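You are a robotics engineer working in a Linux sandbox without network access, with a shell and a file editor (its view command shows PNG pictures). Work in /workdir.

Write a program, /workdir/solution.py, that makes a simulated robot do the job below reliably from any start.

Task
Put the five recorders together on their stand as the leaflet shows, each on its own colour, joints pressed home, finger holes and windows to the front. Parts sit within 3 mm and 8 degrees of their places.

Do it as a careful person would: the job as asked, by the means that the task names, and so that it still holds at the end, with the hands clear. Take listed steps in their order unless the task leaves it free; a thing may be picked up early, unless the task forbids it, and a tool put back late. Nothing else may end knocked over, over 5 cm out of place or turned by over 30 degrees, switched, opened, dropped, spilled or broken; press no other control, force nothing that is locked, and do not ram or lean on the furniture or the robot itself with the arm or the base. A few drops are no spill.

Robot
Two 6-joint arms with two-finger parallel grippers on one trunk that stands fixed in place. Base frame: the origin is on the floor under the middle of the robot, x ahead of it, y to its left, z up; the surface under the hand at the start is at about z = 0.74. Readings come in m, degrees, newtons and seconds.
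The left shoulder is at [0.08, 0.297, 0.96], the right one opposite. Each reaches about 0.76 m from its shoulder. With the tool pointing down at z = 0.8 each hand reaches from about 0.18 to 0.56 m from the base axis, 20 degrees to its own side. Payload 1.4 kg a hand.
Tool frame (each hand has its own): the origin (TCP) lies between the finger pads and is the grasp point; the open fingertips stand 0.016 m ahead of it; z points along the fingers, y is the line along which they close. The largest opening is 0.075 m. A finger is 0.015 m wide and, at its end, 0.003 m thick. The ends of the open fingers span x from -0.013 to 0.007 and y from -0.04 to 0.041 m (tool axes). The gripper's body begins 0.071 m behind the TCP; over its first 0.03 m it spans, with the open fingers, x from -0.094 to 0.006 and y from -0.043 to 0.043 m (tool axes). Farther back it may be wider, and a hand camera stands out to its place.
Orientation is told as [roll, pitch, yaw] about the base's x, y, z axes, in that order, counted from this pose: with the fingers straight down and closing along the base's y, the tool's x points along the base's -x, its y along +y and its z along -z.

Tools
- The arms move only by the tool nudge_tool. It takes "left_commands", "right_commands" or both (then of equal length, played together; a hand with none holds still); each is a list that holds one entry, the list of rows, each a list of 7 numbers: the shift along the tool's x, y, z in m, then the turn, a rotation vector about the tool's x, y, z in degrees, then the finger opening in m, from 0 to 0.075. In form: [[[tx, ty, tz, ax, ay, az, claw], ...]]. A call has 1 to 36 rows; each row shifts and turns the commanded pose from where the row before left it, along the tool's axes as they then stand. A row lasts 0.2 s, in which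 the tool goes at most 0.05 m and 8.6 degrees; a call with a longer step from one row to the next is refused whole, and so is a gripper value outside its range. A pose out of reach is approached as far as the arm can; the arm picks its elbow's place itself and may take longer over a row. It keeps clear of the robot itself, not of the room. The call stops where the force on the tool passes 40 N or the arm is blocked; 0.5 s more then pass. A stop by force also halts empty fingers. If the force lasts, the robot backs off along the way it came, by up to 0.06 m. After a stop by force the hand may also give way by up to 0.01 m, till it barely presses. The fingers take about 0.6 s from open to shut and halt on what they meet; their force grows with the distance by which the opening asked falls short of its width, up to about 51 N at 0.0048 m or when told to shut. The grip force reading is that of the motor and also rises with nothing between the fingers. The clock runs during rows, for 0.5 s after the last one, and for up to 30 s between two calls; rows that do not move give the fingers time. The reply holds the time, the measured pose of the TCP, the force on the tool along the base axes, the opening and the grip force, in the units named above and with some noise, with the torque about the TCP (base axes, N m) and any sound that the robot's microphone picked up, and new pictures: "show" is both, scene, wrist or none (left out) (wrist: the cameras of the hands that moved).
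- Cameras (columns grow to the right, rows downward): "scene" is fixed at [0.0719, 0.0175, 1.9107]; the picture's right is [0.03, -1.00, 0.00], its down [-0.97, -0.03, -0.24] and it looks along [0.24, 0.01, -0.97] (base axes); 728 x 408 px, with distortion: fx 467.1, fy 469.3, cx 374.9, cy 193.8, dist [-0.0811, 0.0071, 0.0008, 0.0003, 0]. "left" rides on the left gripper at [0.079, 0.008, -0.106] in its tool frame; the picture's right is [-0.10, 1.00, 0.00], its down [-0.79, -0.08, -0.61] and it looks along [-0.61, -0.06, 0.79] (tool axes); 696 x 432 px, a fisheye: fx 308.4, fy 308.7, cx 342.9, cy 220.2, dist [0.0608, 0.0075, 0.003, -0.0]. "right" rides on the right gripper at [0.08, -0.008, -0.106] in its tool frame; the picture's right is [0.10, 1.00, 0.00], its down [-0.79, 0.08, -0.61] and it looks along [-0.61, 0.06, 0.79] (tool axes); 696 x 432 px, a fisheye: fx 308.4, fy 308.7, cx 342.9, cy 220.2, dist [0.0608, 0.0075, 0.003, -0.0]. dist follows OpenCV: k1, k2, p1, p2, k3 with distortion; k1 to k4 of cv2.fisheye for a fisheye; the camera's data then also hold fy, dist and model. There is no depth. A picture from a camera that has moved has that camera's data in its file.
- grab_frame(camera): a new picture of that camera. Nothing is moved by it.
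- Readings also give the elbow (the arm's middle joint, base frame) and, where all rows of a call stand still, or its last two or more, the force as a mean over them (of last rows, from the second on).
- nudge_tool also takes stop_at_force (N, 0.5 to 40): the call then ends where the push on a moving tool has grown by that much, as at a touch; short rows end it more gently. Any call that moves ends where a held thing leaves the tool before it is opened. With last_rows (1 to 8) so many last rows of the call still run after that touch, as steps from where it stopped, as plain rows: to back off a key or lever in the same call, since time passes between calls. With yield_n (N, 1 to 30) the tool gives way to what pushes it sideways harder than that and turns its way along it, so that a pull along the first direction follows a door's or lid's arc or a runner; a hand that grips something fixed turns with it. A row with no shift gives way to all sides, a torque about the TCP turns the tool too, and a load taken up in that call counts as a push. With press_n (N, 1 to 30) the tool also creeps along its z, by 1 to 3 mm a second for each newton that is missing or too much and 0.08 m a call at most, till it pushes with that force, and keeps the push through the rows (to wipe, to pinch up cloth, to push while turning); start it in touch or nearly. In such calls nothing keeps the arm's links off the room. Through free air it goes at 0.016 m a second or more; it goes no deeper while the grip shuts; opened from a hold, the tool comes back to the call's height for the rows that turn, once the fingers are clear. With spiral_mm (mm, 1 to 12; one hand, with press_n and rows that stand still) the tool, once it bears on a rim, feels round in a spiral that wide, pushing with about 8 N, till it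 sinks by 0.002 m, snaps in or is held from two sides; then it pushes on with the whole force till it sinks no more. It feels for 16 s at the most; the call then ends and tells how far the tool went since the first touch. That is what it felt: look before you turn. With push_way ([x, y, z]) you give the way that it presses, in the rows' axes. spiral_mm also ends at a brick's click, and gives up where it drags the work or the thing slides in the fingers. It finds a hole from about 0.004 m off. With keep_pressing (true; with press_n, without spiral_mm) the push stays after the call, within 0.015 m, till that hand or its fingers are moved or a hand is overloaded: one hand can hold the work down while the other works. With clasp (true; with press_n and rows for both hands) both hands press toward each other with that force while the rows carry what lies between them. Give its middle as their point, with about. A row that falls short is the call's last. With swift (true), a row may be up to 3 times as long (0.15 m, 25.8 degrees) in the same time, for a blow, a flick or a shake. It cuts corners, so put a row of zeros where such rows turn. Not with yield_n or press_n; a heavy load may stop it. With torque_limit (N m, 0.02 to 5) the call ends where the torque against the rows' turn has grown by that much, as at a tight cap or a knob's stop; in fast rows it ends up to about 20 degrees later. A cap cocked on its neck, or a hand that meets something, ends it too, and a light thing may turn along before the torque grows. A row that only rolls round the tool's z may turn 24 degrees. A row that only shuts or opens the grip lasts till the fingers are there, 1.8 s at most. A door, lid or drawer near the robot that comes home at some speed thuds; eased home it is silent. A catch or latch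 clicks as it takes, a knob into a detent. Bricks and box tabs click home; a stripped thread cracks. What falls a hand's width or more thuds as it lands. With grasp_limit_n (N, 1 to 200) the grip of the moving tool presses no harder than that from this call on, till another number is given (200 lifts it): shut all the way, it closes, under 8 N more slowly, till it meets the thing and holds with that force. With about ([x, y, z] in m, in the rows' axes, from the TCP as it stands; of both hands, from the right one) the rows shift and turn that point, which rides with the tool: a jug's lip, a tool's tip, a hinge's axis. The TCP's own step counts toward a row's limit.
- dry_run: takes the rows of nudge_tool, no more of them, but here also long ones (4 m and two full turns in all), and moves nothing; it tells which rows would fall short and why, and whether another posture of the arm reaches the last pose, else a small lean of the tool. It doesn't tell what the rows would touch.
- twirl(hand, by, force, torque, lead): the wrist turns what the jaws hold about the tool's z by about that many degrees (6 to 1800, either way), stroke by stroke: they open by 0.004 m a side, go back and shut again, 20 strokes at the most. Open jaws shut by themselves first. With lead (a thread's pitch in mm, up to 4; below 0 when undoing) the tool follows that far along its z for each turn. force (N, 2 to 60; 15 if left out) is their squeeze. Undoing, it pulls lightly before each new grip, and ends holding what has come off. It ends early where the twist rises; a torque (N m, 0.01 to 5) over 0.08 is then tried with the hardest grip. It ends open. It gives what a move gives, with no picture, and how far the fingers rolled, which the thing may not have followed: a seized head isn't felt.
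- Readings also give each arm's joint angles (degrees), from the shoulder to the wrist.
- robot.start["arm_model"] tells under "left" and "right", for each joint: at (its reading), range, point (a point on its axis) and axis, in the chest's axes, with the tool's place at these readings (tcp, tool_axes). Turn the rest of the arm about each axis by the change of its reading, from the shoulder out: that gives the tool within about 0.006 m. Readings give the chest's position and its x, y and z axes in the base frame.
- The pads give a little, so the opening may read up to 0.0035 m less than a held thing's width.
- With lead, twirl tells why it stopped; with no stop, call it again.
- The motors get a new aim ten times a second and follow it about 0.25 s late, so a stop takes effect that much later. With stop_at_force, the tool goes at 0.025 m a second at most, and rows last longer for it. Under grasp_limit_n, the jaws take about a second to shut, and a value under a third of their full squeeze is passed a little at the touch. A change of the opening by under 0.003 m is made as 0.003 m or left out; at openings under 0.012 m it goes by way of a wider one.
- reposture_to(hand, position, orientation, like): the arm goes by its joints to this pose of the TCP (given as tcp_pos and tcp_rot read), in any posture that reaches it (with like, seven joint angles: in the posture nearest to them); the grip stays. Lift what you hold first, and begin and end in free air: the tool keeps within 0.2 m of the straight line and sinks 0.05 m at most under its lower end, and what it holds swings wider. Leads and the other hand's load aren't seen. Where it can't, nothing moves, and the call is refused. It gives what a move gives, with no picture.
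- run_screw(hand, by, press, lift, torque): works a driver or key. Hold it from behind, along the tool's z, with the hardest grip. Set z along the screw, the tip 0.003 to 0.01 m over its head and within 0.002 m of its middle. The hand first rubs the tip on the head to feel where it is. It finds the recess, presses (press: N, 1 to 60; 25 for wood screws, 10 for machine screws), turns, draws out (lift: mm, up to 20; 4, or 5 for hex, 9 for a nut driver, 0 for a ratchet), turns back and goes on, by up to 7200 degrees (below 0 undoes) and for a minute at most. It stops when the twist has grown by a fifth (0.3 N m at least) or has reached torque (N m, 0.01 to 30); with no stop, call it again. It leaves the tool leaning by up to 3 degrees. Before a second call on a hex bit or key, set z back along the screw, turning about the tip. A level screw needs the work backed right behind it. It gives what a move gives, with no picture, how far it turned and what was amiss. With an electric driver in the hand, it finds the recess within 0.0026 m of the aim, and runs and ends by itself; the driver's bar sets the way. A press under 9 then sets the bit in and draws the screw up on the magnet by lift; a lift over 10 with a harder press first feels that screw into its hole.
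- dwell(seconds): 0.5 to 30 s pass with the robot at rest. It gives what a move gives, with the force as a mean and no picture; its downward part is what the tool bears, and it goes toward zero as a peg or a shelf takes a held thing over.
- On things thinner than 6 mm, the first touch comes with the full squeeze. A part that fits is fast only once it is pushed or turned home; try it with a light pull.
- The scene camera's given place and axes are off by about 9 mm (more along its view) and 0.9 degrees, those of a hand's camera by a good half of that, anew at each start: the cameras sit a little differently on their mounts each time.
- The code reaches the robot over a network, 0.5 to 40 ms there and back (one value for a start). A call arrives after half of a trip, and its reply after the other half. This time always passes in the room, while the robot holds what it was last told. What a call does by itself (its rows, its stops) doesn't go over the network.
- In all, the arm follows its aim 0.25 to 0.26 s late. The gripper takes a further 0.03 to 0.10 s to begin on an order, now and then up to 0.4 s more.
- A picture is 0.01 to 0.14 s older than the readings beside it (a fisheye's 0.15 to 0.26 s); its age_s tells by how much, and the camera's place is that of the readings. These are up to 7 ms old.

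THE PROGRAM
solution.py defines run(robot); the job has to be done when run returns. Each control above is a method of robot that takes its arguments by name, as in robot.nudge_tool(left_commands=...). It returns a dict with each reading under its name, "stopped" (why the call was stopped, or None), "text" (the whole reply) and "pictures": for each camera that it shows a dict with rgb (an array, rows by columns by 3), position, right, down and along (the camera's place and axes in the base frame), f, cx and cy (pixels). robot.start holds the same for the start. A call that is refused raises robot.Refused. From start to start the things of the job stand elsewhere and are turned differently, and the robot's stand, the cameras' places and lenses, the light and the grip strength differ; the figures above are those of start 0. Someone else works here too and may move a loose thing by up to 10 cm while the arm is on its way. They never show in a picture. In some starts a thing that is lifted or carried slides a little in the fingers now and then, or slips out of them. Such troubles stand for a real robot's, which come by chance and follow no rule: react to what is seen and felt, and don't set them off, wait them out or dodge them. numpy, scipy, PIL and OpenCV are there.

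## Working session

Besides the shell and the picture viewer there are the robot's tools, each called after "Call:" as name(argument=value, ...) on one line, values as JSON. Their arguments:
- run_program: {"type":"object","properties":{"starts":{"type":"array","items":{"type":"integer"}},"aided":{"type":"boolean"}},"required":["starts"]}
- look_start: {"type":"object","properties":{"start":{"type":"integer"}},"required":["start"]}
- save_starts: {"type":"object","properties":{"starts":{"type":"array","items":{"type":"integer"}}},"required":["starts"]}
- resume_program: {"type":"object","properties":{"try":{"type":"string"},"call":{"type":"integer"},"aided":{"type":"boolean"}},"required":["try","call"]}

Start 0 reads:
clock: 0.0
left_tcp_pos: [0.295, 0.262, 1.0105]
left_tcp_rot: [-1.1, -0.9, -0.6]
left_force: [-1.1, -0.1, -0.4]
left_ft_torque: [0.01, -0.01, 0.0]
left_grip_width: 0.075
left_grasp_force: 0.1
left_joint angles: [7.3, 1.4, 0.0, 96.0, 81.5, 89.0, 6.6]
left_elbow: [0.0859, 0.2971, 1.2241]
right_tcp_pos: [0.3035, -0.3852, 0.9773]
right_tcp_rot: [0.2, 1.4, -0.8]
right_force: [0.6, -0.2, 0.5]
right_ft_torque: [0.03, 0.01, -0.03]
right_grip_width: 0.075
right_grasp_force: 0.0
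right_joint angles: [-16.5, 7.4, 0.0, 97.6, 76.4, 90.2, -15.7]
right_elbow: [0.1121, -0.3149, 1.2218]
chest position: [0.0001, -0.0, 0.9602]
chest axes: [[1.0, -0.0002, 0.0], [0.0002, 1.0, 0.0], [0.0, 0.0, 1.0]]
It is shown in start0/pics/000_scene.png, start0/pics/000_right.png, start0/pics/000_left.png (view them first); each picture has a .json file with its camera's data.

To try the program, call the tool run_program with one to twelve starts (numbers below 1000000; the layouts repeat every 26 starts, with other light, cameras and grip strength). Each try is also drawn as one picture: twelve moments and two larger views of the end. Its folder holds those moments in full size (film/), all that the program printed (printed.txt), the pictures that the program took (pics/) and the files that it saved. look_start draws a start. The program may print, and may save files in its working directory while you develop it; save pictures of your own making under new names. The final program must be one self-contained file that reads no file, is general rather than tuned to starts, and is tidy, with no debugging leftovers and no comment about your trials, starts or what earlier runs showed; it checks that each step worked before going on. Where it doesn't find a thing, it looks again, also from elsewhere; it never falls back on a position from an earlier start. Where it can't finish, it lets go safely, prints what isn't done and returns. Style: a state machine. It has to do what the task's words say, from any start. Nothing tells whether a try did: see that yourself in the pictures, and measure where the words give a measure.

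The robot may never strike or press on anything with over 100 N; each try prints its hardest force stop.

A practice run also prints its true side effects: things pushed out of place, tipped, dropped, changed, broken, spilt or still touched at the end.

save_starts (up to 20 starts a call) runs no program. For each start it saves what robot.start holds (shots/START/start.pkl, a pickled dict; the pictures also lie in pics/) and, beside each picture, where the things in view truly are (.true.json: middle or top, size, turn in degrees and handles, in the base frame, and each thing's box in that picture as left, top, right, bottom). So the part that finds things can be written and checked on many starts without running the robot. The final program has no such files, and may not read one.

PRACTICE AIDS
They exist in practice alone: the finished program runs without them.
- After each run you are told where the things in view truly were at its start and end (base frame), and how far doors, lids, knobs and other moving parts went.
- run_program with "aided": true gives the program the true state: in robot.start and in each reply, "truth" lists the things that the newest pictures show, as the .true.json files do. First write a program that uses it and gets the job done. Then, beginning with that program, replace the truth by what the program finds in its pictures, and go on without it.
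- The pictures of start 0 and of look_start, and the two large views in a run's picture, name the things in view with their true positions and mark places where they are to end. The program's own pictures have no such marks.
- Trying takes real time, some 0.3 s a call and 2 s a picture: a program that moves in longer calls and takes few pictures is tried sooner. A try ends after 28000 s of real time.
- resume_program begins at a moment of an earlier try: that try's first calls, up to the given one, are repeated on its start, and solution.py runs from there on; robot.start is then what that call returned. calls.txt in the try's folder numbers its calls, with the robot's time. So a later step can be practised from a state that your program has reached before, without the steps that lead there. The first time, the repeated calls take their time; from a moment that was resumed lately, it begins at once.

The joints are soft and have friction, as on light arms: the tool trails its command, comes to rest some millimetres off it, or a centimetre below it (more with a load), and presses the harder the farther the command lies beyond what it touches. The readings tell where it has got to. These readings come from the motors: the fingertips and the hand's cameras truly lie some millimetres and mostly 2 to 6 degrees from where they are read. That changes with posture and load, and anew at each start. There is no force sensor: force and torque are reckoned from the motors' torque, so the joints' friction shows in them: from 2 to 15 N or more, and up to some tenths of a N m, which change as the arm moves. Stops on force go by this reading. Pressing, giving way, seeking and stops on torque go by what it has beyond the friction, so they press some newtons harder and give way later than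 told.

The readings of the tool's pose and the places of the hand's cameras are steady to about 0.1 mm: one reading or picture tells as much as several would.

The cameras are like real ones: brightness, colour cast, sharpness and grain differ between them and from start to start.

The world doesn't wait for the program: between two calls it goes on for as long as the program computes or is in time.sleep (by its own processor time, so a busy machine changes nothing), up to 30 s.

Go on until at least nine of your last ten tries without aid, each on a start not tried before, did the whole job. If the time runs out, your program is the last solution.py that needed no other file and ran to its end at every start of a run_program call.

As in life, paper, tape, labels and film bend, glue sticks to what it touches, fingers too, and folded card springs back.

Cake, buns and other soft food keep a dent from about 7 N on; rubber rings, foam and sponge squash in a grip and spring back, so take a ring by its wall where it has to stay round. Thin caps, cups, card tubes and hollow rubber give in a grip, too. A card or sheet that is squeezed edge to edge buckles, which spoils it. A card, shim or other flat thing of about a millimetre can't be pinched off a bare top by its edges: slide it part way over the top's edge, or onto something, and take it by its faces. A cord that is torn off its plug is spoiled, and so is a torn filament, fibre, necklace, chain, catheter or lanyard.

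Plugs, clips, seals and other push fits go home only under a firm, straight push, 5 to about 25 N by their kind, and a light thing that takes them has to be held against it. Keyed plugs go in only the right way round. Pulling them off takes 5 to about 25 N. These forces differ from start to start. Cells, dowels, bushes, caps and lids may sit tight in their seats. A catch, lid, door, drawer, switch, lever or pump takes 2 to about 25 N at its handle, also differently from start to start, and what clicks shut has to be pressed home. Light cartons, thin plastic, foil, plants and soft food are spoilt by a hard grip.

```bash
cd /workdir; ls -laR . | head -50; cat start0/pics/*.json
```

```text
.:
total 16
drwxr-xr-x  4 agent agent 4096 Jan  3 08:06 .
drwxr-xr-x 22 root  root  4096 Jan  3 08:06 ..
drwxr-xr-x  2 agent agent 4096 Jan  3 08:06 pics
drwxr-xr-x  3 agent agent 4096 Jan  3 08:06 start0

./pics:
total 8
drwxr-xr-x 2 agent agent 4096 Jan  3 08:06 .
drwxr-xr-x 4 agent agent 4096 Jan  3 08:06 ..

./start0:
total 12
drwxr-xr-x 3 agent agent 4096 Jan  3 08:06 .
drwxr-xr-x 4 agent agent 4096 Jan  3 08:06 ..
drwxr-xr-x 2 agent agent 4096 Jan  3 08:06 pics

./start0/pics:
total 1280
drwxr-xr-x 2 agent agent   4096 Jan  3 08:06 .
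drwxr-xr-x 3 agent agent   4096 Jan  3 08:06 ..
-rw-r--r-- 1 agent agent    271 Jan  1  1970 000_left.json
-rw-r--r-- 1 agent agent 381870 Jan  1  1970 000_left.png
-rw-r--r-- 1 agent agent    268 Jan  1  1970 000_right.json
-rw-r--r-- 1 agent agent 434360 Jan  1  1970 000_right.png
-rw-r--r-- 1 agent agent    276 Jan  1  1970 000_scene.json
-rw-r--r-- 1 agent agent 465143 Jan  1  1970 000_scene.png
{"position": [0.2153, 0.2726, 1.1158], "right": [0.1097, 0.9938, -0.019], "down": [0.7776, -0.0739, 0.6245], "along": [0.6192, -0.0832, -0.7809], "f": 308.4, "cx": 342.9, "cy": 220.2, "fy": 308.7, "dist": [0.0608, 0.0075, 0.003, -0.0], "model": "fisheye", "age_s": 0.219}{"position": [0.227, -0.3925, 1.0862], "right": [-0.0821, 0.9967, 0.0057], "down": [0.8039, 0.0629, 0.5914], "along": [0.5891, 0.053, -0.8063], "f": 308.4, "cx": 342.9, "cy": 220.2, "fy": 308.7, "dist": [0.0608, 0.0075, 0.003, -0.0], "model": "fisheye", "age_s": 0.21}{"position": [0.0719, 0.0175, 1.9107], "right": [0.0333, -0.9994, 0.0], "down": [-0.9691, -0.0323, -0.2447], "along": [0.2445, 0.0081, -0.9696], "f": 467.1, "cx": 374.9, "cy": 193.8, "fy": 469.3, "dist": [-0.0811, 0.0071, 0.0008, 0.0003, 0], "model": "radial", "age_s": 0.049}
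```

View /workdir/start0/pics/000_scene.png

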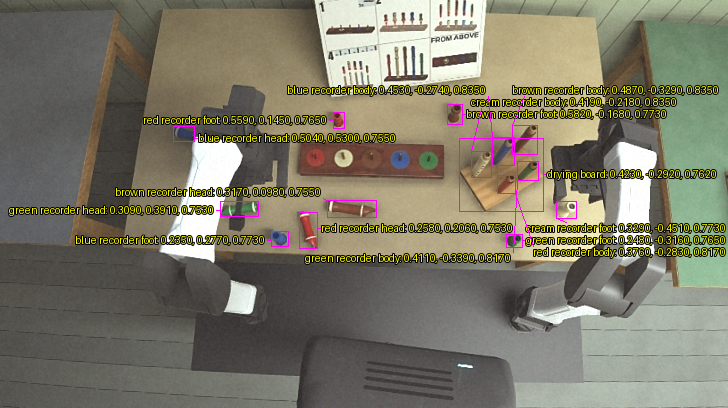

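View /workdir/start0/pics/000_right.png

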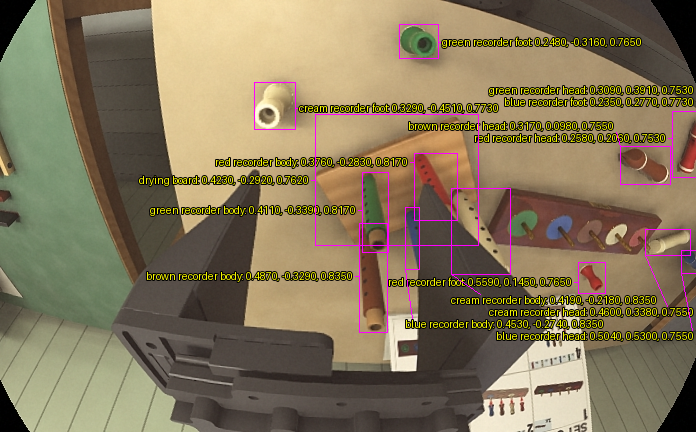

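View /workdir/start0/pics/000_left.png

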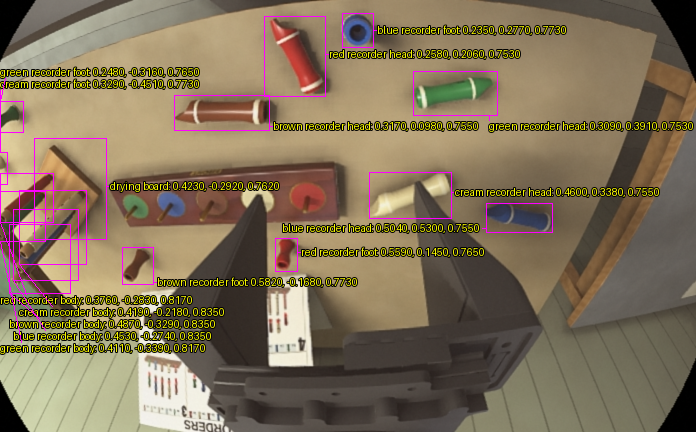

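Call:
save_starts(starts=[0,1,2,3,4,5,6,7,8,9,10,11,12])

```text
shots/0: start.pkl, pics/000_scene.true.json, pics/000_right.true.json, pics/000_left.true.json
shots/1: start.pkl, pics/000_scene.true.json, pics/000_right.true.json, pics/000_left.true.json
shots/2: start.pkl, pics/000_scene.true.json, pics/000_right.true.json, pics/000_left.true.json
shots/3: start.pkl, pics/000_scene.true.json, pics/000_right.true.json, pics/000_left.true.json
shots/4: start.pkl, pics/000_scene.true.json, pics/000_right.true.json, pics/000_left.true.json
shots/5: start.pkl, pics/000_scene.true.json, pics/000_right.true.json, pics/000_left.true.json
shots/6: start.pkl, pics/000_scene.true.json, pics/000_right.true.json, pics/000_left.true.json
shots/7: start.pkl, pics/000_scene.true.json, pics/000_right.true.json, pics/000_left.true.json
shots/8: start.pkl, pics/000_scene.true.json, pics/000_right.true.json, pics/000_left.true.json
shots/9: start.pkl, pics/000_scene.true.json, pics/000_right.true.json, pics/000_left.true.json
shots/10: start.pkl, pics/000_scene.true.json, pics/000_right.true.json, pics/000_left.true.json
shots/11: start.pkl, pics/000_scene.true.json, pics/000_right.true.json, pics/000_left.true.json
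shots/12: start.pkl, pics/000_scene.true.json, pics/000_right.true.json, pics/000_left.true.json
```

Call:
look_start(start=1)

```text
clock: 0.0
left_tcp_pos: [0.3132, 0.2407, 0.9789]
left_tcp_rot: [-0.8, -0.3, -0.5]
left_force: [-0.6, -0.5, -0.4]
left_ft_torque: [0.01, -0.03, 0.0]
left_grip_width: 0.0751
left_grasp_force: 0.1
left_joint angles: [11.0, 6.3, 0.0, 98.1, 75.1, 89.3, 10.4]
left_elbow: [0.108, 0.2909, 1.222]
right_tcp_pos: [0.2887, -0.4168, 0.9762]
right_tcp_rot: [0.4, 1.6, -0.6]
right_force: [0.5, -0.4, 0.2]
right_ft_torque: [-0.01, 0.0, -0.01]
right_grip_width: 0.0751
right_grasp_force: 0.0
right_joint angles: [-23.1, 6.9, 0.0, 98.4, 76.3, 90.2, -22.5]
right_elbow: [0.1082, -0.3201, 1.222]
chest position: [-0.0, 0.0, 0.96]
chest axes: [[1.0, -0.0002, 0.0], [0.0002, 1.0, 0.0], [0.0, 0.0, 1.0]]
pictures: runs/002_start1/pics/000_scene.png, runs/002_start1/pics/000_right.png, runs/002_start1/pics/000_left.png
```

```bash
cd /workdir; ls -R shots/0 runs; cat shots/0/pics/000_scene.true.json; echo; python3 -c "
import pickle
s=pickle.load(open('shots/0/start.pkl','rb'))
for k,v in s.items():
    if k!='pictures': print(k,':',v)
for k,v in s['pictures'].items(): print(k,{a:(b if a!='rgb' else b.shape) for a,b in v.items()})
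"; nproc; free -g; python3 -V; pip list 2>/dev/null
```

```text
runs:
002_start1

runs/002_start1:
pics

runs/002_start1/pics:
000_left.json
000_left.png
000_right.json
000_right.png
000_scene.json
000_scene.png

shots/0:
pics
start.pkl

shots/0/pics:
000_left.json
000_left.png
000_left.true.json
000_right.json
000_right.png
000_right.true.json
000_scene.json
000_scene.png
000_scene.true.json
{"time_s": 0.0, "things": [{"name": "red recorder foot", "centre": [0.559, 0.145, 0.765], "size": [0.027, 0.027, 0.051], "yaw": -79.0, "tilt": 0, "foot_top_z": [0.74, 0.791], "box": [333, 112, 344, 128]}, {"name": "cream recorder foot", "centre": [0.329, -0.451, 0.773], "size": [0.031, 0.031, 0.066], "yaw": 69.0, "tilt": 0, "foot_top_z": [0.74, 0.806], "box": [556, 201, 576, 218]}, {"name": "brown recorder foot", "centre": [0.582, -0.168, 0.773], "size": [0.031, 0.031, 0.066], "yaw": 125.0, "tilt": 0, "foot_top_z": [0.74, 0.806], "box": [447, 104, 462, 124]}, {"name": "blue recorder foot", "centre": [0.235, 0.277, 0.773], "size": [0.031, 0.031, 0.066], "yaw": 35.0, "tilt": 0, "foot_top_z": [0.74, 0.806], "box": [271, 231, 288, 246]}, {"name": "green recorder foot", "centre": [0.248, -0.316, 0.765], "size": [0.027, 0.027, 0.051], "yaw": -128.0, "tilt": 0, "foot_top_z": [0.74, 0.791], "box": [506, 234, 522, 247]}, {"name": "red recorder body", "centre": [0.376, -0.283, 0.817], "size": [0.02, 0.02, 0.122], "yaw": -46.0, "tilt": 0, "foot_top_z": [0.756, 0.878], "box": [497, 175, 515, 193]}, {"name": "red recorder head", "centre": [0.258, 0.206, 0.753], "size": [0.027, 0.027, 0.094], "yaw": 20.0, "tilt": 89, "foot_top_z": [0.739, 0.768], "box": [299, 212, 317, 248]}, {"name": "cream recorder body", "centre": [0.419, -0.218, 0.835], "size": [0.023, 0.023, 0.159], "yaw": -83.0, "tilt": 0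, "foot_top_z": [0.756, 0.915], "box": [471, 151, 491, 177]}, {"name": "cream recorder head", "centre": [0.46, 0.338, 0.755], "size": [0.031, 0.031, 0.122], "yaw": 111.0, "tilt": 89, "foot_top_z": [0.739, 0.771]}, {"name": "brown recorder body", "centre": [0.487, -0.329, 0.835], "size": [0.023, 0.023, 0.159], "yaw": -38.0, "tilt": 0, "foot_top_z": [0.756, 0.915], "box": [512, 125, 537, 154]}, {"name": "brown recorder head", "centre": [0.317, 0.098, 0.755], "size": [0.031, 0.031, 0.122], "yaw": 82.0, "tilt": 89, "foot_top_z": [0.739, 0.771], "box": [327, 200, 376, 217]}, {"name": "blue recorder body", "centre": [0.453, -0.274, 0.835], "size": [0.023, 0.023, 0.159], "yaw": -68.0, "tilt": 0, "foot_top_z": [0.756, 0.915], "box": [492, 137, 514, 165]}, {"name": "blue recorder head", "centre": [0.504, 0.53, 0.755], "size": [0.031, 0.031, 0.122], "yaw": 74.0, "tilt": 89, "foot_top_z": [0.739, 0.771], "box": [173, 126, 194, 141]}, {"name": "green recorder body", "centre": [0.411, -0.339, 0.817], "size": [0.02, 0.02, 0.122], "yaw": -30.0, "tilt": 0, "foot_top_z": [0.756, 0.878], "box": [517, 161, 538, 180]}, {"name": "green recorder head", "centre": [0.309, 0.391, 0.753], "size": [0.027, 0.027, 0.094], "yaw": -79.0, "tilt": 89, "foot_top_z": [0.739, 0.768], "box": [220, 201, 258, 216]}, {"name": "drying board", "centre": [0.423, -0.292, 0.762], "size": [0.184, 0.124, 0.044], "yaw": -58.0, "tilt": 0, "foot_top_z": [0.74, 0.784], "box": [459, 138, 543, 211]}]}
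stopped : None
text : clock: 0.0
left_tcp_pos: [0.295, 0.262, 1.0105]
left_tcp_rot: [-1.1, -0.9, -0.6]
left_force: [-1.1, -0.1, -0.4]
left_ft_torque: [0.01, -0.01, 0.0]
left_grip_width: 0.075
left_grasp_force: 0.1
left_joint angles: [7.3, 1.4, 0.0, 96.0, 81.5, 89.0, 6.6]
left_elbow: [0.0859, 0.2971, 1.2241]
right_tcp_pos: [0.3035, -0.3852, 0.9773]
right_tcp_rot: [0.2, 1.4, -0.8]
right_force: [0.6, -0.2, 0.5]
right_ft_torque: [0.03, 0.01, -0.03]
right_grip_width: 0.075
right_grasp_force: 0.0
right_joint angles: [-16.5, 7.4, 0.0, 97.6, 76.4, 90.2, -15.7]
right_elbow: [0.1121, -0.3149, 1.2218]
chest position: [0.0001, -0.0, 0.9602]
chest axes: [[1.0, -0.0002, 0.0], [0.0002, 1.0, 0.0], [0.0, 0.0, 1.0]]
clock : 0.0
left_tcp_pos : [0.295, 0.262, 1.0105]
left_tcp_rot : [-1.1, -0.9, -0.6]
left_force : [-1.1, -0.1, -0.4]
left_ft_torque : [0.01, -0.01, 0.0]
left_grip_width : 0.075
left_grasp_force : 0.1
left_joint angles : [7.3, 1.4, 0.0, 96.0, 81.5, 89.0, 6.6]
left_elbow : [0.0859, 0.2971, 1.2241]
right_tcp_pos : [0.3035, -0.3852, 0.9773]
right_tcp_rot : [0.2, 1.4, -0.8]
right_force : [0.6, -0.2, 0.5]
right_ft_torque : [0.03, 0.01, -0.03]
right_grip_width : 0.075
right_grasp_force : 0.0
right_joint angles : [-16.5, 7.4, 0.0, 97.6, 76.4, 90.2, -15.7]
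right_elbow : [0.1121, -0.3149, 1.2218]
chest position : [0.0001, -0.0, 0.9602]
chest axes : [[1.0, -0.0002, 0.0], [0.0002, 1.0, 0.0], [0.0, 0.0, 1.0]]
arm_model : {'left': {'at': [7.27, 1.44, 0.0, 96.03, 81.52, 89.0, 6.64], 'range': [[-148.0, 173.0], [-88.0, 118.0], [0.0, 0.0], [2.0, 175.0], [-88.0, 88.0], [2.0, 178.0], [-118.0, 118.0]], 'point': [[0.06, 0.3, -0.0409], [0.0798, 0.2974, 0.0], [0.0798, 0.2974, 0.0], [0.0864, 0.2966, 0.2639], [0.3351, 0.2649, 0.2915], [0.3756, 0.2597, 0.2182], [0.337, 0.264, 0.1823]], 'axis': [[0.0, 0.0, -1.0], [0.1266, 0.992, 0.0], [0.0, 0.0, 0.0], [0.1266, 0.992, 0.0], [0.1266, 0.992, 0.0], [0.9918, -0.1266, 0.0174], [-0.0151, 0.0196, 0.9997]], 'slides': [False, False, False, False, False, False, False], 'tcp': [0.2949, 0.262, 0.0506], 'tool_axes': [[-0.9998, 0.011, -0.0153], [0.0113, 0.9997, -0.0194], [0.0151, -0.0196, -0.9997]]}, 'right': {'at': [-16.54, 7.38, 0.0, 97.59, 76.45, 90.16, -15.71], 'range': [[-148.0, 173.0], [-88.0, 118.0], [0.0, 0.0], [2.0, 175.0], [-88.0, 88.0], [2.0, 178.0], [-118.0, 118.0]], 'point': [[0.06, -0.3, -0.0409], [0.0792, -0.3057, 0.0], [0.0792, -0.3057, 0.0], [0.1117, -0.3153, 0.2618], [0.3534, -0.3871, 0.2565], [0.3895, -0.3979, 0.1815], [0.3508, -0.3865, 0.1472]], 'axis': [[0.0, 0.0, 1.0], [0.2848, 0.9586, 0.0], [0.0, 0.0, 0.0], [0.2848, 0.9586, 0.0], [0.2848, 0.9586, 0.0], [-0.9583, 0.2847, 0.0248], [-0.0246, 0.0043, -0.9997]], 'slides': [False, False, False, False, False, False, False], 'tcp': [0.3036, -0.3853, 0.0173], 'tool_axes': [[-0.9996, 0.0145, 0.0247], [0.0146, 0.9999, 0.004], [-0.0246, 0.0043, -0.9997]]}}
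scene {'position': array([0.0719, 0.0175, 1.9107]), 'right': array([ 0.0333, -0.9994,  0.    ]), 'down': array([-0.9691, -0.0323, -0.2447]), 'along': array([ 0.2445,  0.0081, -0.9696]), 'f': 467.1, 'cx': 374.9, 'cy': 193.8, 'fy': 469.3, 'dist': array([-0.0811,  0.0071,  0.0008,  0.0003,  0.    ]), 'model': 'radial', 'age_s': 0.049, 'rgb': (408, 728, 3)}
right {'position': array([ 0.227 , -0.3925,  1.0862]), 'right': array([-0.0821,  0.9967,  0.0057]), 'down': array([0.8039, 0.0629, 0.5914]), 'along': array([ 0.5891,  0.053 , -0.8063]), 'f': 308.4, 'cx': 342.9, 'cy': 220.2, 'fy': 308.7, 'dist': array([ 0.0608,  0.0075,  0.003 , -0.    ]), 'model': 'fisheye', 'age_s': 0.21, 'rgb': (432, 696, 3)}
left {'position': array([0.2153, 0.2726, 1.1158]), 'right': array([ 0.1097,  0.9938, -0.019 ]), 'down': array([ 0.7776, -0.0739,  0.6245]), 'along': array([ 0.6192, -0.0832, -0.7809]), 'f': 308.4, 'cx': 342.9, 'cy': 220.2, 'fy': 308.7, 'dist': array([ 0.0608,  0.0075,  0.003 , -0.    ]), 'model': 'fisheye', 'age_s': 0.219, 'rgb': (432, 696, 3)}
2
               total        used        free      shared  buff/cache   available
Mem:               3           0           3           0           0           3
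Swap:              0           0           0
Python 3.13.15
```

Call:
save_starts(starts=[13,14,15,16,17,18,19,20,21,22,23,24,25])

```text
shots/13: start.pkl, pics/000_scene.true.json, pics/000_right.true.json, pics/000_left.true.json
shots/14: start.pkl, pics/000_scene.true.json, pics/000_right.true.json, pics/000_left.true.json
shots/15: start.pkl, pics/000_scene.true.json, pics/000_right.true.json, pics/000_left.true.json
shots/16: start.pkl, pics/000_scene.true.json, pics/000_right.true.json, pics/000_left.true.json
shots/17: start.pkl, pics/000_scene.true.json, pics/000_right.true.json, pics/000_left.true.json
shots/18: start.pkl, pics/000_scene.true.json, pics/000_right.true.json, pics/000_left.true.json
shots/19: start.pkl, pics/000_scene.true.json, pics/000_right.true.json, pics/000_left.true.json
shots/20: start.pkl, pics/000_scene.true.json, pics/000_right.true.json, pics/000_left.true.json
shots/21: start.pkl, pics/000_scene.true.json, pics/000_right.true.json, pics/000_left.true.json
shots/22: start.pkl, pics/000_scene.true.json, pics/000_right.true.json, pics/000_left.true.json
shots/23: start.pkl, pics/000_scene.true.json, pics/000_right.true.json, pics/000_left.true.json
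shots/24: start.pkl, pics/000_scene.true.json, pics/000_right.true.json, pics/000_left.true.json
shots/25: start.pkl, pics/000_scene.true.json, pics/000_right.true.json, pics/000_left.true.json
```

View /workdir/runs/002_start1/pics/000_scene.png

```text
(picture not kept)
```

```bash
cd /workdir; mkdir -p dev; cat > dev/sheet.py <<'E'
import pickle,numpy as np,cv2,json
ims=[]
for i in range(26):
    s=pickle.load(open(f'shots/{i}/start.pkl','rb'))
    p=s['pictures']['scene']
    print(i,p['position'],p['along'],p['f'],p['rgb'].shape,p['model'],'|',s['pictures']['left']['f'],s['pictures']['left']['rgb'].shape,s['pictures']['left']['model'],s['left_tcp_pos'],s['right_tcp_pos'],s['chest position'])
    im=cv2.resize(p['rgb'],(600,336)).copy(); cv2.putText(im,str(i),(5,25),0,0.9,(255,255,0),2); ims.append(im)
ims.append(ims[0]*0)
for k in range(3):
    a=ims[k*9:k*9+9]
    cv2.imwrite(f'dev/sheet{k}.png',np.vstack([np.hstack(a[j*3:j*3+3]) for j in range(3)])[...,::-1])
E
python3 dev/sheet.py; python3 -c "
import cv2,scipy,numpy;print(cv2.__version__,scipy.__version__,numpy.__version__)
import importlib
for m in ['torch','sklearn','matplotlib','numba','skimage','mujoco']:
    try: importlib.import_module(m);print(m,'ok')
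    except Exception as e: print(m,'no')
"; which gcc g++
```

```text
0 [0.0719 0.0175 1.9107] [ 0.2445  0.0081 -0.9696] 467.1 (408, 728, 3) radial | 308.4 (432, 696, 3) fisheye [0.295, 0.262, 1.0105] [0.3035, -0.3852, 0.9773] [0.0001, -0.0, 0.9602]
1 [ 0.3839 -0.5819  1.699 ] [ 0.03    0.5386 -0.842 ] 393.6 (408, 728, 3) radial | 308.4 (432, 696, 3) fisheye [0.3132, 0.2407, 0.9789] [0.2887, -0.4168, 0.9762] [-0.0, 0.0, 0.96]
2 [-0.0295 -1.3778  1.8267] [ 0.2763  0.7711 -0.5737] 530.9 (408, 728, 3) radial | 308.4 (432, 696, 3) fisheye [0.2987, 0.2646, 0.9782] [0.2711, 0.0109, 0.9807] [0.0001, 0.0001, 0.9599]
3 [-0.2584  0.5084  1.9678] [ 0.4841 -0.3356 -0.8081] 514.1 (408, 728, 3) radial | 308.4 (432, 696, 3) fisheye [0.3073, 0.2539, 1.0217] [0.3011, -0.3919, 0.975] [-0.0, -0.0, 0.96]
4 [-0.6012  1.499   2.2596] [ 0.429  -0.6705 -0.6053] 530.9 (408, 728, 3) radial | 308.4 (432, 696, 3) fisheye [0.2932, 0.1662, 0.979] [0.2683, -0.4453, 0.9746] [0.0003, 0.0, 0.9601]
5 [-0.2623  1.0468  2.2243] [ 0.3931 -0.543  -0.742 ] 530.9 (408, 728, 3) radial | 308.4 (432, 696, 3) fisheye [0.2992, 0.2996, 0.9795] [0.3034, -0.3833, 0.9755] [-0.0002, -0.0001, 0.9599]
6 [-0.06   -0.7634  1.9487] [ 0.3468  0.4951 -0.7966] 485.9 (408, 728, 3) radial | 308.4 (432, 696, 3) fisheye [0.2985, 0.2633, 1.0249] [0.2675, -0.0646, 0.98] [-0.0001, 0.0, 0.9601]
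7 [0.146  0.8927 1.9019] [ 0.2328 -0.6083 -0.7588] 435.7 (408, 728, 3) radial | 308.4 (432, 696, 3) fisheye [0.3143, 0.2436, 1.0214] [0.2831, -0.4243, 1.0026] [-0.0, 0.0001, 0.96]
8 [-0.0382  0.8661  1.9469] [ 0.3269 -0.5597 -0.7615] 468.0 (408, 728, 3) radial | 308.4 (432, 696, 3) fisheye [0.3143, 0.2473, 1.02] [0.2982, -0.4063, 0.9759] [0.0, -0.0001, 0.96]
9 [-0.4844  0.9506  2.0771] [ 0.5029 -0.4982 -0.7063] 530.9 (408, 728, 3) radial | 308.4 (432, 696, 3) fisheye [0.3211, 0.3601, 0.9799] [0.3078, -0.3711, 0.9765] [0.0, -0.0001, 0.9602]
10 [-0.0296  0.7813  1.4219] [ 0.5186 -0.6428 -0.5638] 443.6 (408, 728, 3) radial | 308.4 (432, 696, 3) fisheye [0.2724, 0.292, 0.9791] [0.3144, -0.3524, 0.9794] [-0.0001, 0.0001, 0.9598]
11 [ 0.1977 -0.5436  1.754 ] [ 0.2091  0.4266 -0.8799] 428.0 (408, 728, 3) radial | 308.4 (432, 696, 3) fisheye [0.2981, 0.1493, 0.9801] [0.2615, -0.4585, 0.9774] [0.0002, -0.0001, 0.96]
12 [ 0.1012 -0.1688  1.8569] [ 0.2995  0.1434 -0.9433] 530.9 (408, 728, 3) radial | 308.4 (432, 696, 3) fisheye [0.3152, 0.2442, 1.0295] [0.2904, -0.415, 0.9753] [-0.0002, -0.0001, 0.9601]
13 [-0.0913 -1.864   2.0062] [ 0.1805  0.8489 -0.4967] 530.9 (408, 728, 3) radial | 308.4 (432, 696, 3) fisheye [0.2864, 0.2769, 1.03] [0.3124, -0.358, 0.9771] [0.0002, -0.0001, 0.96]
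14 [0.0173 0.2943 1.8927] [ 0.3107 -0.1794 -0.9334] 442.7 (408, 728, 3) radial | 308.4 (432, 696, 3) fisheye [0.2462, 0.3644, 1.0089] [0.3151, -0.3489, 0.9762] [0.0, -0.0001, 0.9601]
15 [-0.0067  0.8493  1.4566] [ 0.3506 -0.685  -0.6386] 422.2 (408, 728, 3) radial | 308.4 (432, 696, 3) fisheye [0.2875, 0.2745, 1.0046] [0.3034, -0.3854, 0.9772] [0.0001, 0.0001, 0.96]
16 [-0.3385  1.4958  2.304 ] [ 0.3441 -0.6967 -0.6294] 530.9 (408, 728, 3) radial | 308.4 (432, 696, 3) fisheye [0.264, 0.0719, 0.9818] [0.258, -0.4703, 0.9761] [0.0001, 0.0001, 0.96]
17 [-0.1274 -1.1024  2.1234] [ 0.3138  0.5795 -0.7522] 530.9 (408, 728, 3) radial | 308.4 (432, 696, 3) fisheye [0.2951, 0.155, 0.9802] [0.2677, -0.4613, 0.9763] [0.0, -0.0, 0.96]
18 [-0.0274 -0.7437  2.0131] [ 0.3202  0.4674 -0.824 ] 530.9 (408, 728, 3) radial | 308.4 (432, 696, 3) fisheye [0.2482, 0.1104, 1.032] [0.2799, -0.4402, 1.0115] [0.0001, 0.0, 0.9603]
19 [0.0153 1.1014 1.6158] [ 0.2428 -0.7867 -0.5676] 507.5 (408, 728, 3) radial | 308.4 (432, 696, 3) fisheye [0.2743, 0.1927, 1.0185] [0.2866, -0.4196, 0.976] [-0.0001, 0.0, 0.9602]
20 [-0.1844  0.7157  1.9007] [ 0.4799 -0.4759 -0.7371] 530.9 (408, 728, 3) radial | 308.4 (432, 696, 3) fisheye [0.2887, 0.176, 1.0117] [0.292, -0.4115, 0.9761] [-0.0001, 0.0001, 0.9601]
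21 [-0.0921  0.8842  1.9192] [ 0.3391 -0.5586 -0.7569] 454.7 (408, 728, 3) radial | 308.4 (432, 696, 3) fisheye [0.3043, 0.3854, 0.9797] [0.3142, -0.3492, 0.9773] [0.0001, -0.0001, 0.96]
22 [-0.0679  1.273   2.1115] [ 0.2996 -0.6631 -0.6859] 530.9 (408, 728, 3) radial | 308.4 (432, 696, 3) fisheye [0.2705, 0.287, 1.0313] [0.3113, -0.3578, 0.9775] [-0.0001, 0.0001, 0.9599]
23 [ 0.1631 -0.2285  1.8599] [ 0.1476  0.2416 -0.9591] 498.9 (408, 728, 3) radial | 308.4 (432, 696, 3) fisheye [0.3323, 0.2568, 0.9786] [0.2989, -0.3933, 0.978] [-0.0, 0.0, 0.9599]
24 [0.2456 0.7828 1.5218] [ 0.1901 -0.7013 -0.687 ] 356.6 (408, 728, 3) radial | 308.4 (432, 696, 3) fisheye [0.2912, 0.1689, 1.0298] [0.288, -0.4128, 0.9771] [0.0001, -0.0, 0.9599]
25 [0.2202 0.6189 1.6964] [ 0.1448 -0.5655 -0.8119] 348.1 (408, 728, 3) radial | 308.4 (432, 696, 3) fisheye [0.3155, 0.2427, 0.9797] [0.2904, -0.4182, 1.0005] [-0.0001, -0.0002, 0.9599]
4.12.0 1.16.1 2.3.5
torch no
sklearn no
matplotlib no
numba no
skimage no
mujoco okwhich: no gcc in (/usr/local/sbin:/usr/local/bin:/usr/sbin:/usr/bin:/sbin:/bin)
which: no g++ in (/usr/local/sbin:/usr/local/bin:/usr/sbin:/usr/bin:/sbin:/bin)
```

View /workdir/dev/sheet0.png

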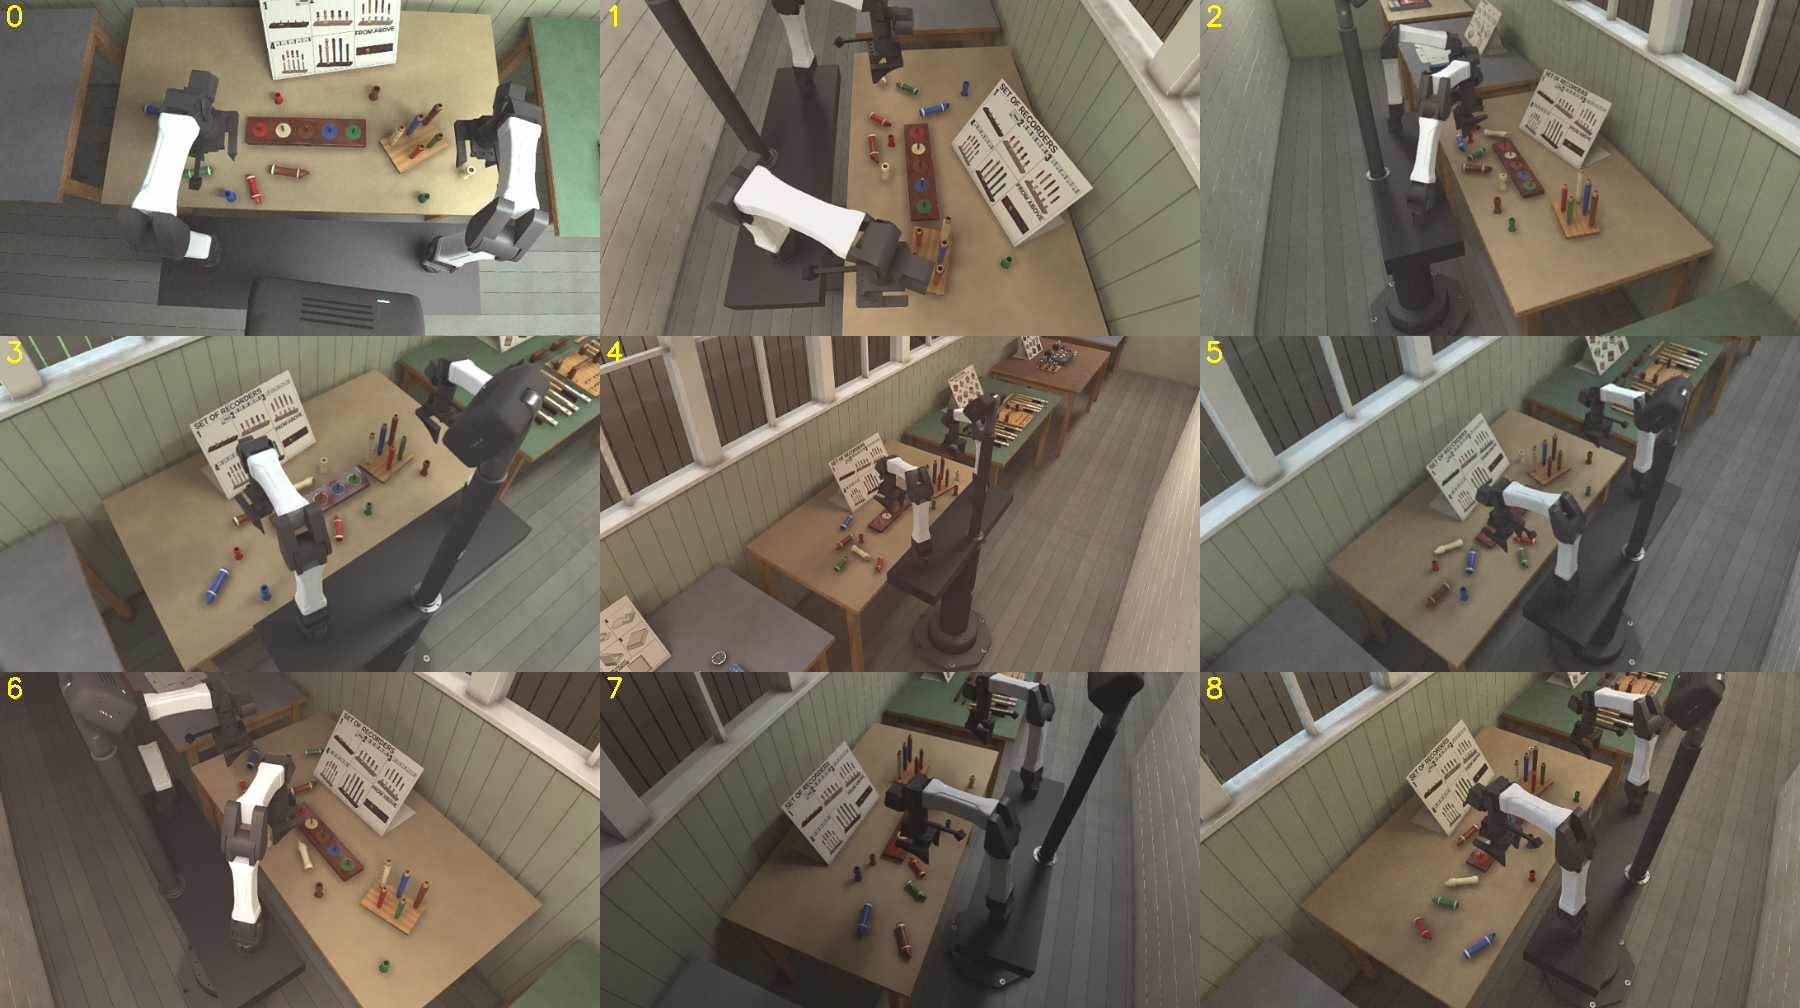

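```bash
cd /workdir; cat > dev/lay.py <<'E'
import pickle,numpy as np,cv2,json
def truth(i):
    T={}
    for c in ['scene','left','right']:
        for t in json.load(open(f'shots/{i}/pics/000_{c}.true.json'))['things']: T[t['name']]=t
    return T
COL={'red':(220,30,30),'cream':(230,220,160),'brown':(130,70,30),'blue':(40,70,220),'green':(30,160,50)}
if __name__=='__main__':
    ims=[]
    names=set()
    for i in range(26):
        T=truth(i); names|=set(T)
        im=np.full((300,560,3),90,np.uint8)
        P=lambda x,y:(int(280-y*400),int(340-x*400))
        for y in (.3,-.3): cv2.circle(im,P(.06,y),int(.5*400),(120,120,120),1)
        for n,t in T.items():
            c=COL.get(n.split()[0],(0,0,0)); x,y,z=t['centre']
            a=np.radians(t['yaw'])
            if 'head' in n:
                L=t['size'][2]/2-.01
                cv2.line(im,P(x-L*np.cos(a),y-L*np.sin(a)),P(x+L*np.cos(a),y+L*np.sin(a)),c,10)
            elif 'recorder' in n: cv2.circle(im,P(x,y),6 if 'foot' in n else 4,c,-1); cv2.line(im,P(x,y),P(x+.03*np.cos(a),y+.03*np.sin(a)),(255,255,255),1)
            else:
                sx,sy=t['size'][0]/2,t['size'][1]/2
                cv2.polylines(im,[np.array([P(x+u*sx*np.cos(a)-v*sy*np.sin(a),y+u*sx*np.sin(a)+v*sy*np.cos(a)) for u,v in [(1,1),(1,-1),(-1,-1),(-1,1)]])],True,c)
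        cv2.putText(im,f'{i} n={len(T)}',(5,25),0,0.7,(255,255,0),2); im[:,-1]=0; im[-1]=0; ims.append(im)
        print(i,[(n[:2]+n.split()[-1][:1],t['size'][2],t['size'][0]) for n,t in T.items() if 'foot' in n], T.get('drying board',{}).get('foot_top_z'))
    print(names)
    ims+= [ims[0]*0]*2
    cv2.imwrite('dev/lay.png',np.vstack([np.hstack(ims[j*4:j*4+4]) for j in range(7)])[...,::-1])
E
python3 dev/lay.py; python3 -c "
import pickle,cv2,numpy as np
a=pickle.load(open('shots/10/start.pkl','rb'))['pictures']['scene']['rgb']
cv2.imwrite('dev/a.png',cv2.resize(a,None,fx=2.5,fy=2.5,interpolation=cv2.INTER_CUBIC)[...,::-1])"
```

```text
0 [('ref', 0.051, 0.027), ('crf', 0.066, 0.031), ('brf', 0.066, 0.031), ('blf', 0.066, 0.031), ('grf', 0.051, 0.027)] [0.74, 0.784]
1 [('ref', 0.051, 0.027), ('crf', 0.066, 0.031), ('brf', 0.066, 0.031), ('blf', 0.066, 0.031), ('grf', 0.051, 0.027)] [0.74, 0.784]
2 [('ref', 0.051, 0.027), ('crf', 0.066, 0.031), ('brf', 0.066, 0.031), ('blf', 0.066, 0.031), ('grf', 0.051, 0.027)] None
3 [('ref', 0.051, 0.027), ('crf', 0.066, 0.031), ('brf', 0.066, 0.031), ('blf', 0.066, 0.031), ('grf', 0.051, 0.027)] [0.74, 0.784]
4 [('ref', 0.051, 0.027), ('crf', 0.066, 0.031), ('brf', 0.066, 0.031), ('blf', 0.066, 0.031), ('grf', 0.051, 0.027)] [0.74, 0.784]
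5 [('ref', 0.051, 0.027), ('crf', 0.066, 0.031), ('brf', 0.066, 0.031), ('blf', 0.066, 0.031), ('grf', 0.051, 0.027)] [0.74, 0.784]
6 [('ref', 0.051, 0.027), ('crf', 0.066, 0.031), ('brf', 0.066, 0.031), ('blf', 0.066, 0.031), ('grf', 0.051, 0.027)] None
7 [('ref', 0.051, 0.027), ('crf', 0.066, 0.031), ('brf', 0.066, 0.031), ('blf', 0.066, 0.031), ('grf', 0.051, 0.027)] [0.74, 0.784]
8 [('ref', 0.051, 0.027), ('crf', 0.066, 0.031), ('brf', 0.066, 0.031), ('blf', 0.066, 0.031), ('grf', 0.051, 0.027)] [0.74, 0.784]
9 [('ref', 0.051, 0.027), ('crf', 0.066, 0.031), ('brf', 0.066, 0.031), ('blf', 0.066, 0.031), ('grf', 0.051, 0.027)] [0.74, 0.784]
10 [('ref', 0.051, 0.027), ('crf', 0.066, 0.031), ('brf', 0.066, 0.031), ('blf', 0.066, 0.031), ('grf', 0.051, 0.027)] [0.74, 0.784]
11 [('ref', 0.051, 0.027), ('crf', 0.066, 0.031), ('brf', 0.066, 0.031), ('blf', 0.066, 0.031), ('grf', 0.051, 0.027)] None
12 [('ref', 0.051, 0.027), ('crf', 0.066, 0.031), ('brf', 0.066, 0.031), ('blf', 0.066, 0.031), ('grf', 0.051, 0.027)] [0.74, 0.784]
13 [('ref', 0.051, 0.027), ('crf', 0.066, 0.031), ('brf', 0.066, 0.031), ('blf', 0.066, 0.031), ('grf', 0.051, 0.027)] [0.74, 0.784]
14 [('ref', 0.051, 0.027), ('crf', 0.066, 0.031), ('brf', 0.066, 0.031), ('blf', 0.066, 0.031), ('grf', 0.051, 0.027)] [0.74, 0.784]
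15 [('ref', 0.051, 0.027), ('crf', 0.066, 0.031), ('brf', 0.066, 0.031), ('blf', 0.066, 0.031), ('grf', 0.051, 0.027)] [0.74, 0.784]
16 [('ref', 0.051, 0.027), ('crf', 0.066, 0.031), ('brf', 0.066, 0.031), ('blf', 0.066, 0.031), ('grf', 0.051, 0.027)] [0.74, 0.784]
17 [('ref', 0.051, 0.027), ('crf', 0.066, 0.031), ('brf', 0.066, 0.031), ('blf', 0.066, 0.031), ('grf', 0.051, 0.027)] [0.74, 0.784]
18 [('ref', 0.051, 0.027), ('crf', 0.066, 0.031), ('brf', 0.066, 0.031), ('blf', 0.066, 0.031), ('grf', 0.051, 0.027)] [0.74, 0.784]
19 [('ref', 0.051, 0.027), ('crf', 0.066, 0.031), ('brf', 0.066, 0.031), ('blf', 0.066, 0.031), ('grf', 0.051, 0.027)] [0.74, 0.784]
20 [('ref', 0.051, 0.027), ('crf', 0.066, 0.031), ('brf', 0.066, 0.031), ('blf', 0.066, 0.031), ('grf', 0.051, 0.027)] [0.74, 0.784]
21 [('ref', 0.051, 0.027), ('crf', 0.066, 0.031), ('brf', 0.066, 0.031), ('blf', 0.066, 0.031), ('grf', 0.051, 0.027)] [0.74, 0.784]
22 [('ref', 0.051, 0.027), ('crf', 0.066, 0.031), ('brf', 0.066, 0.031), ('blf', 0.066, 0.031), ('grf', 0.051, 0.027)] [0.74, 0.784]
23 [('ref', 0.051, 0.027), ('crf', 0.066, 0.031), ('brf', 0.066, 0.031), ('blf', 0.066, 0.031), ('grf', 0.051, 0.027)] None
24 [('ref', 0.051, 0.027), ('crf', 0.066, 0.031), ('brf', 0.066, 0.031), ('blf', 0.066, 0.031), ('grf', 0.051, 0.027)] [0.74, 0.784]
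25 [('ref', 0.051, 0.027), ('crf', 0.066, 0.031), ('brf', 0.066, 0.031), ('blf', 0.066, 0.031), ('grf', 0.051, 0.027)] [0.74, 0.784]
{'cream recorder body', 'brown recorder body', 'green recorder foot', 'red recorder foot', 'brown recorder foot', 'green recorder body', 'red recorder body', 'cream recorder foot', 'blue recorder head', 'green recorder head', 'red recorder head', 'blue recorder foot', 'brown recorder head', 'drying board', 'cream recorder head', 'recorder stand', 'blue recorder body'}
```

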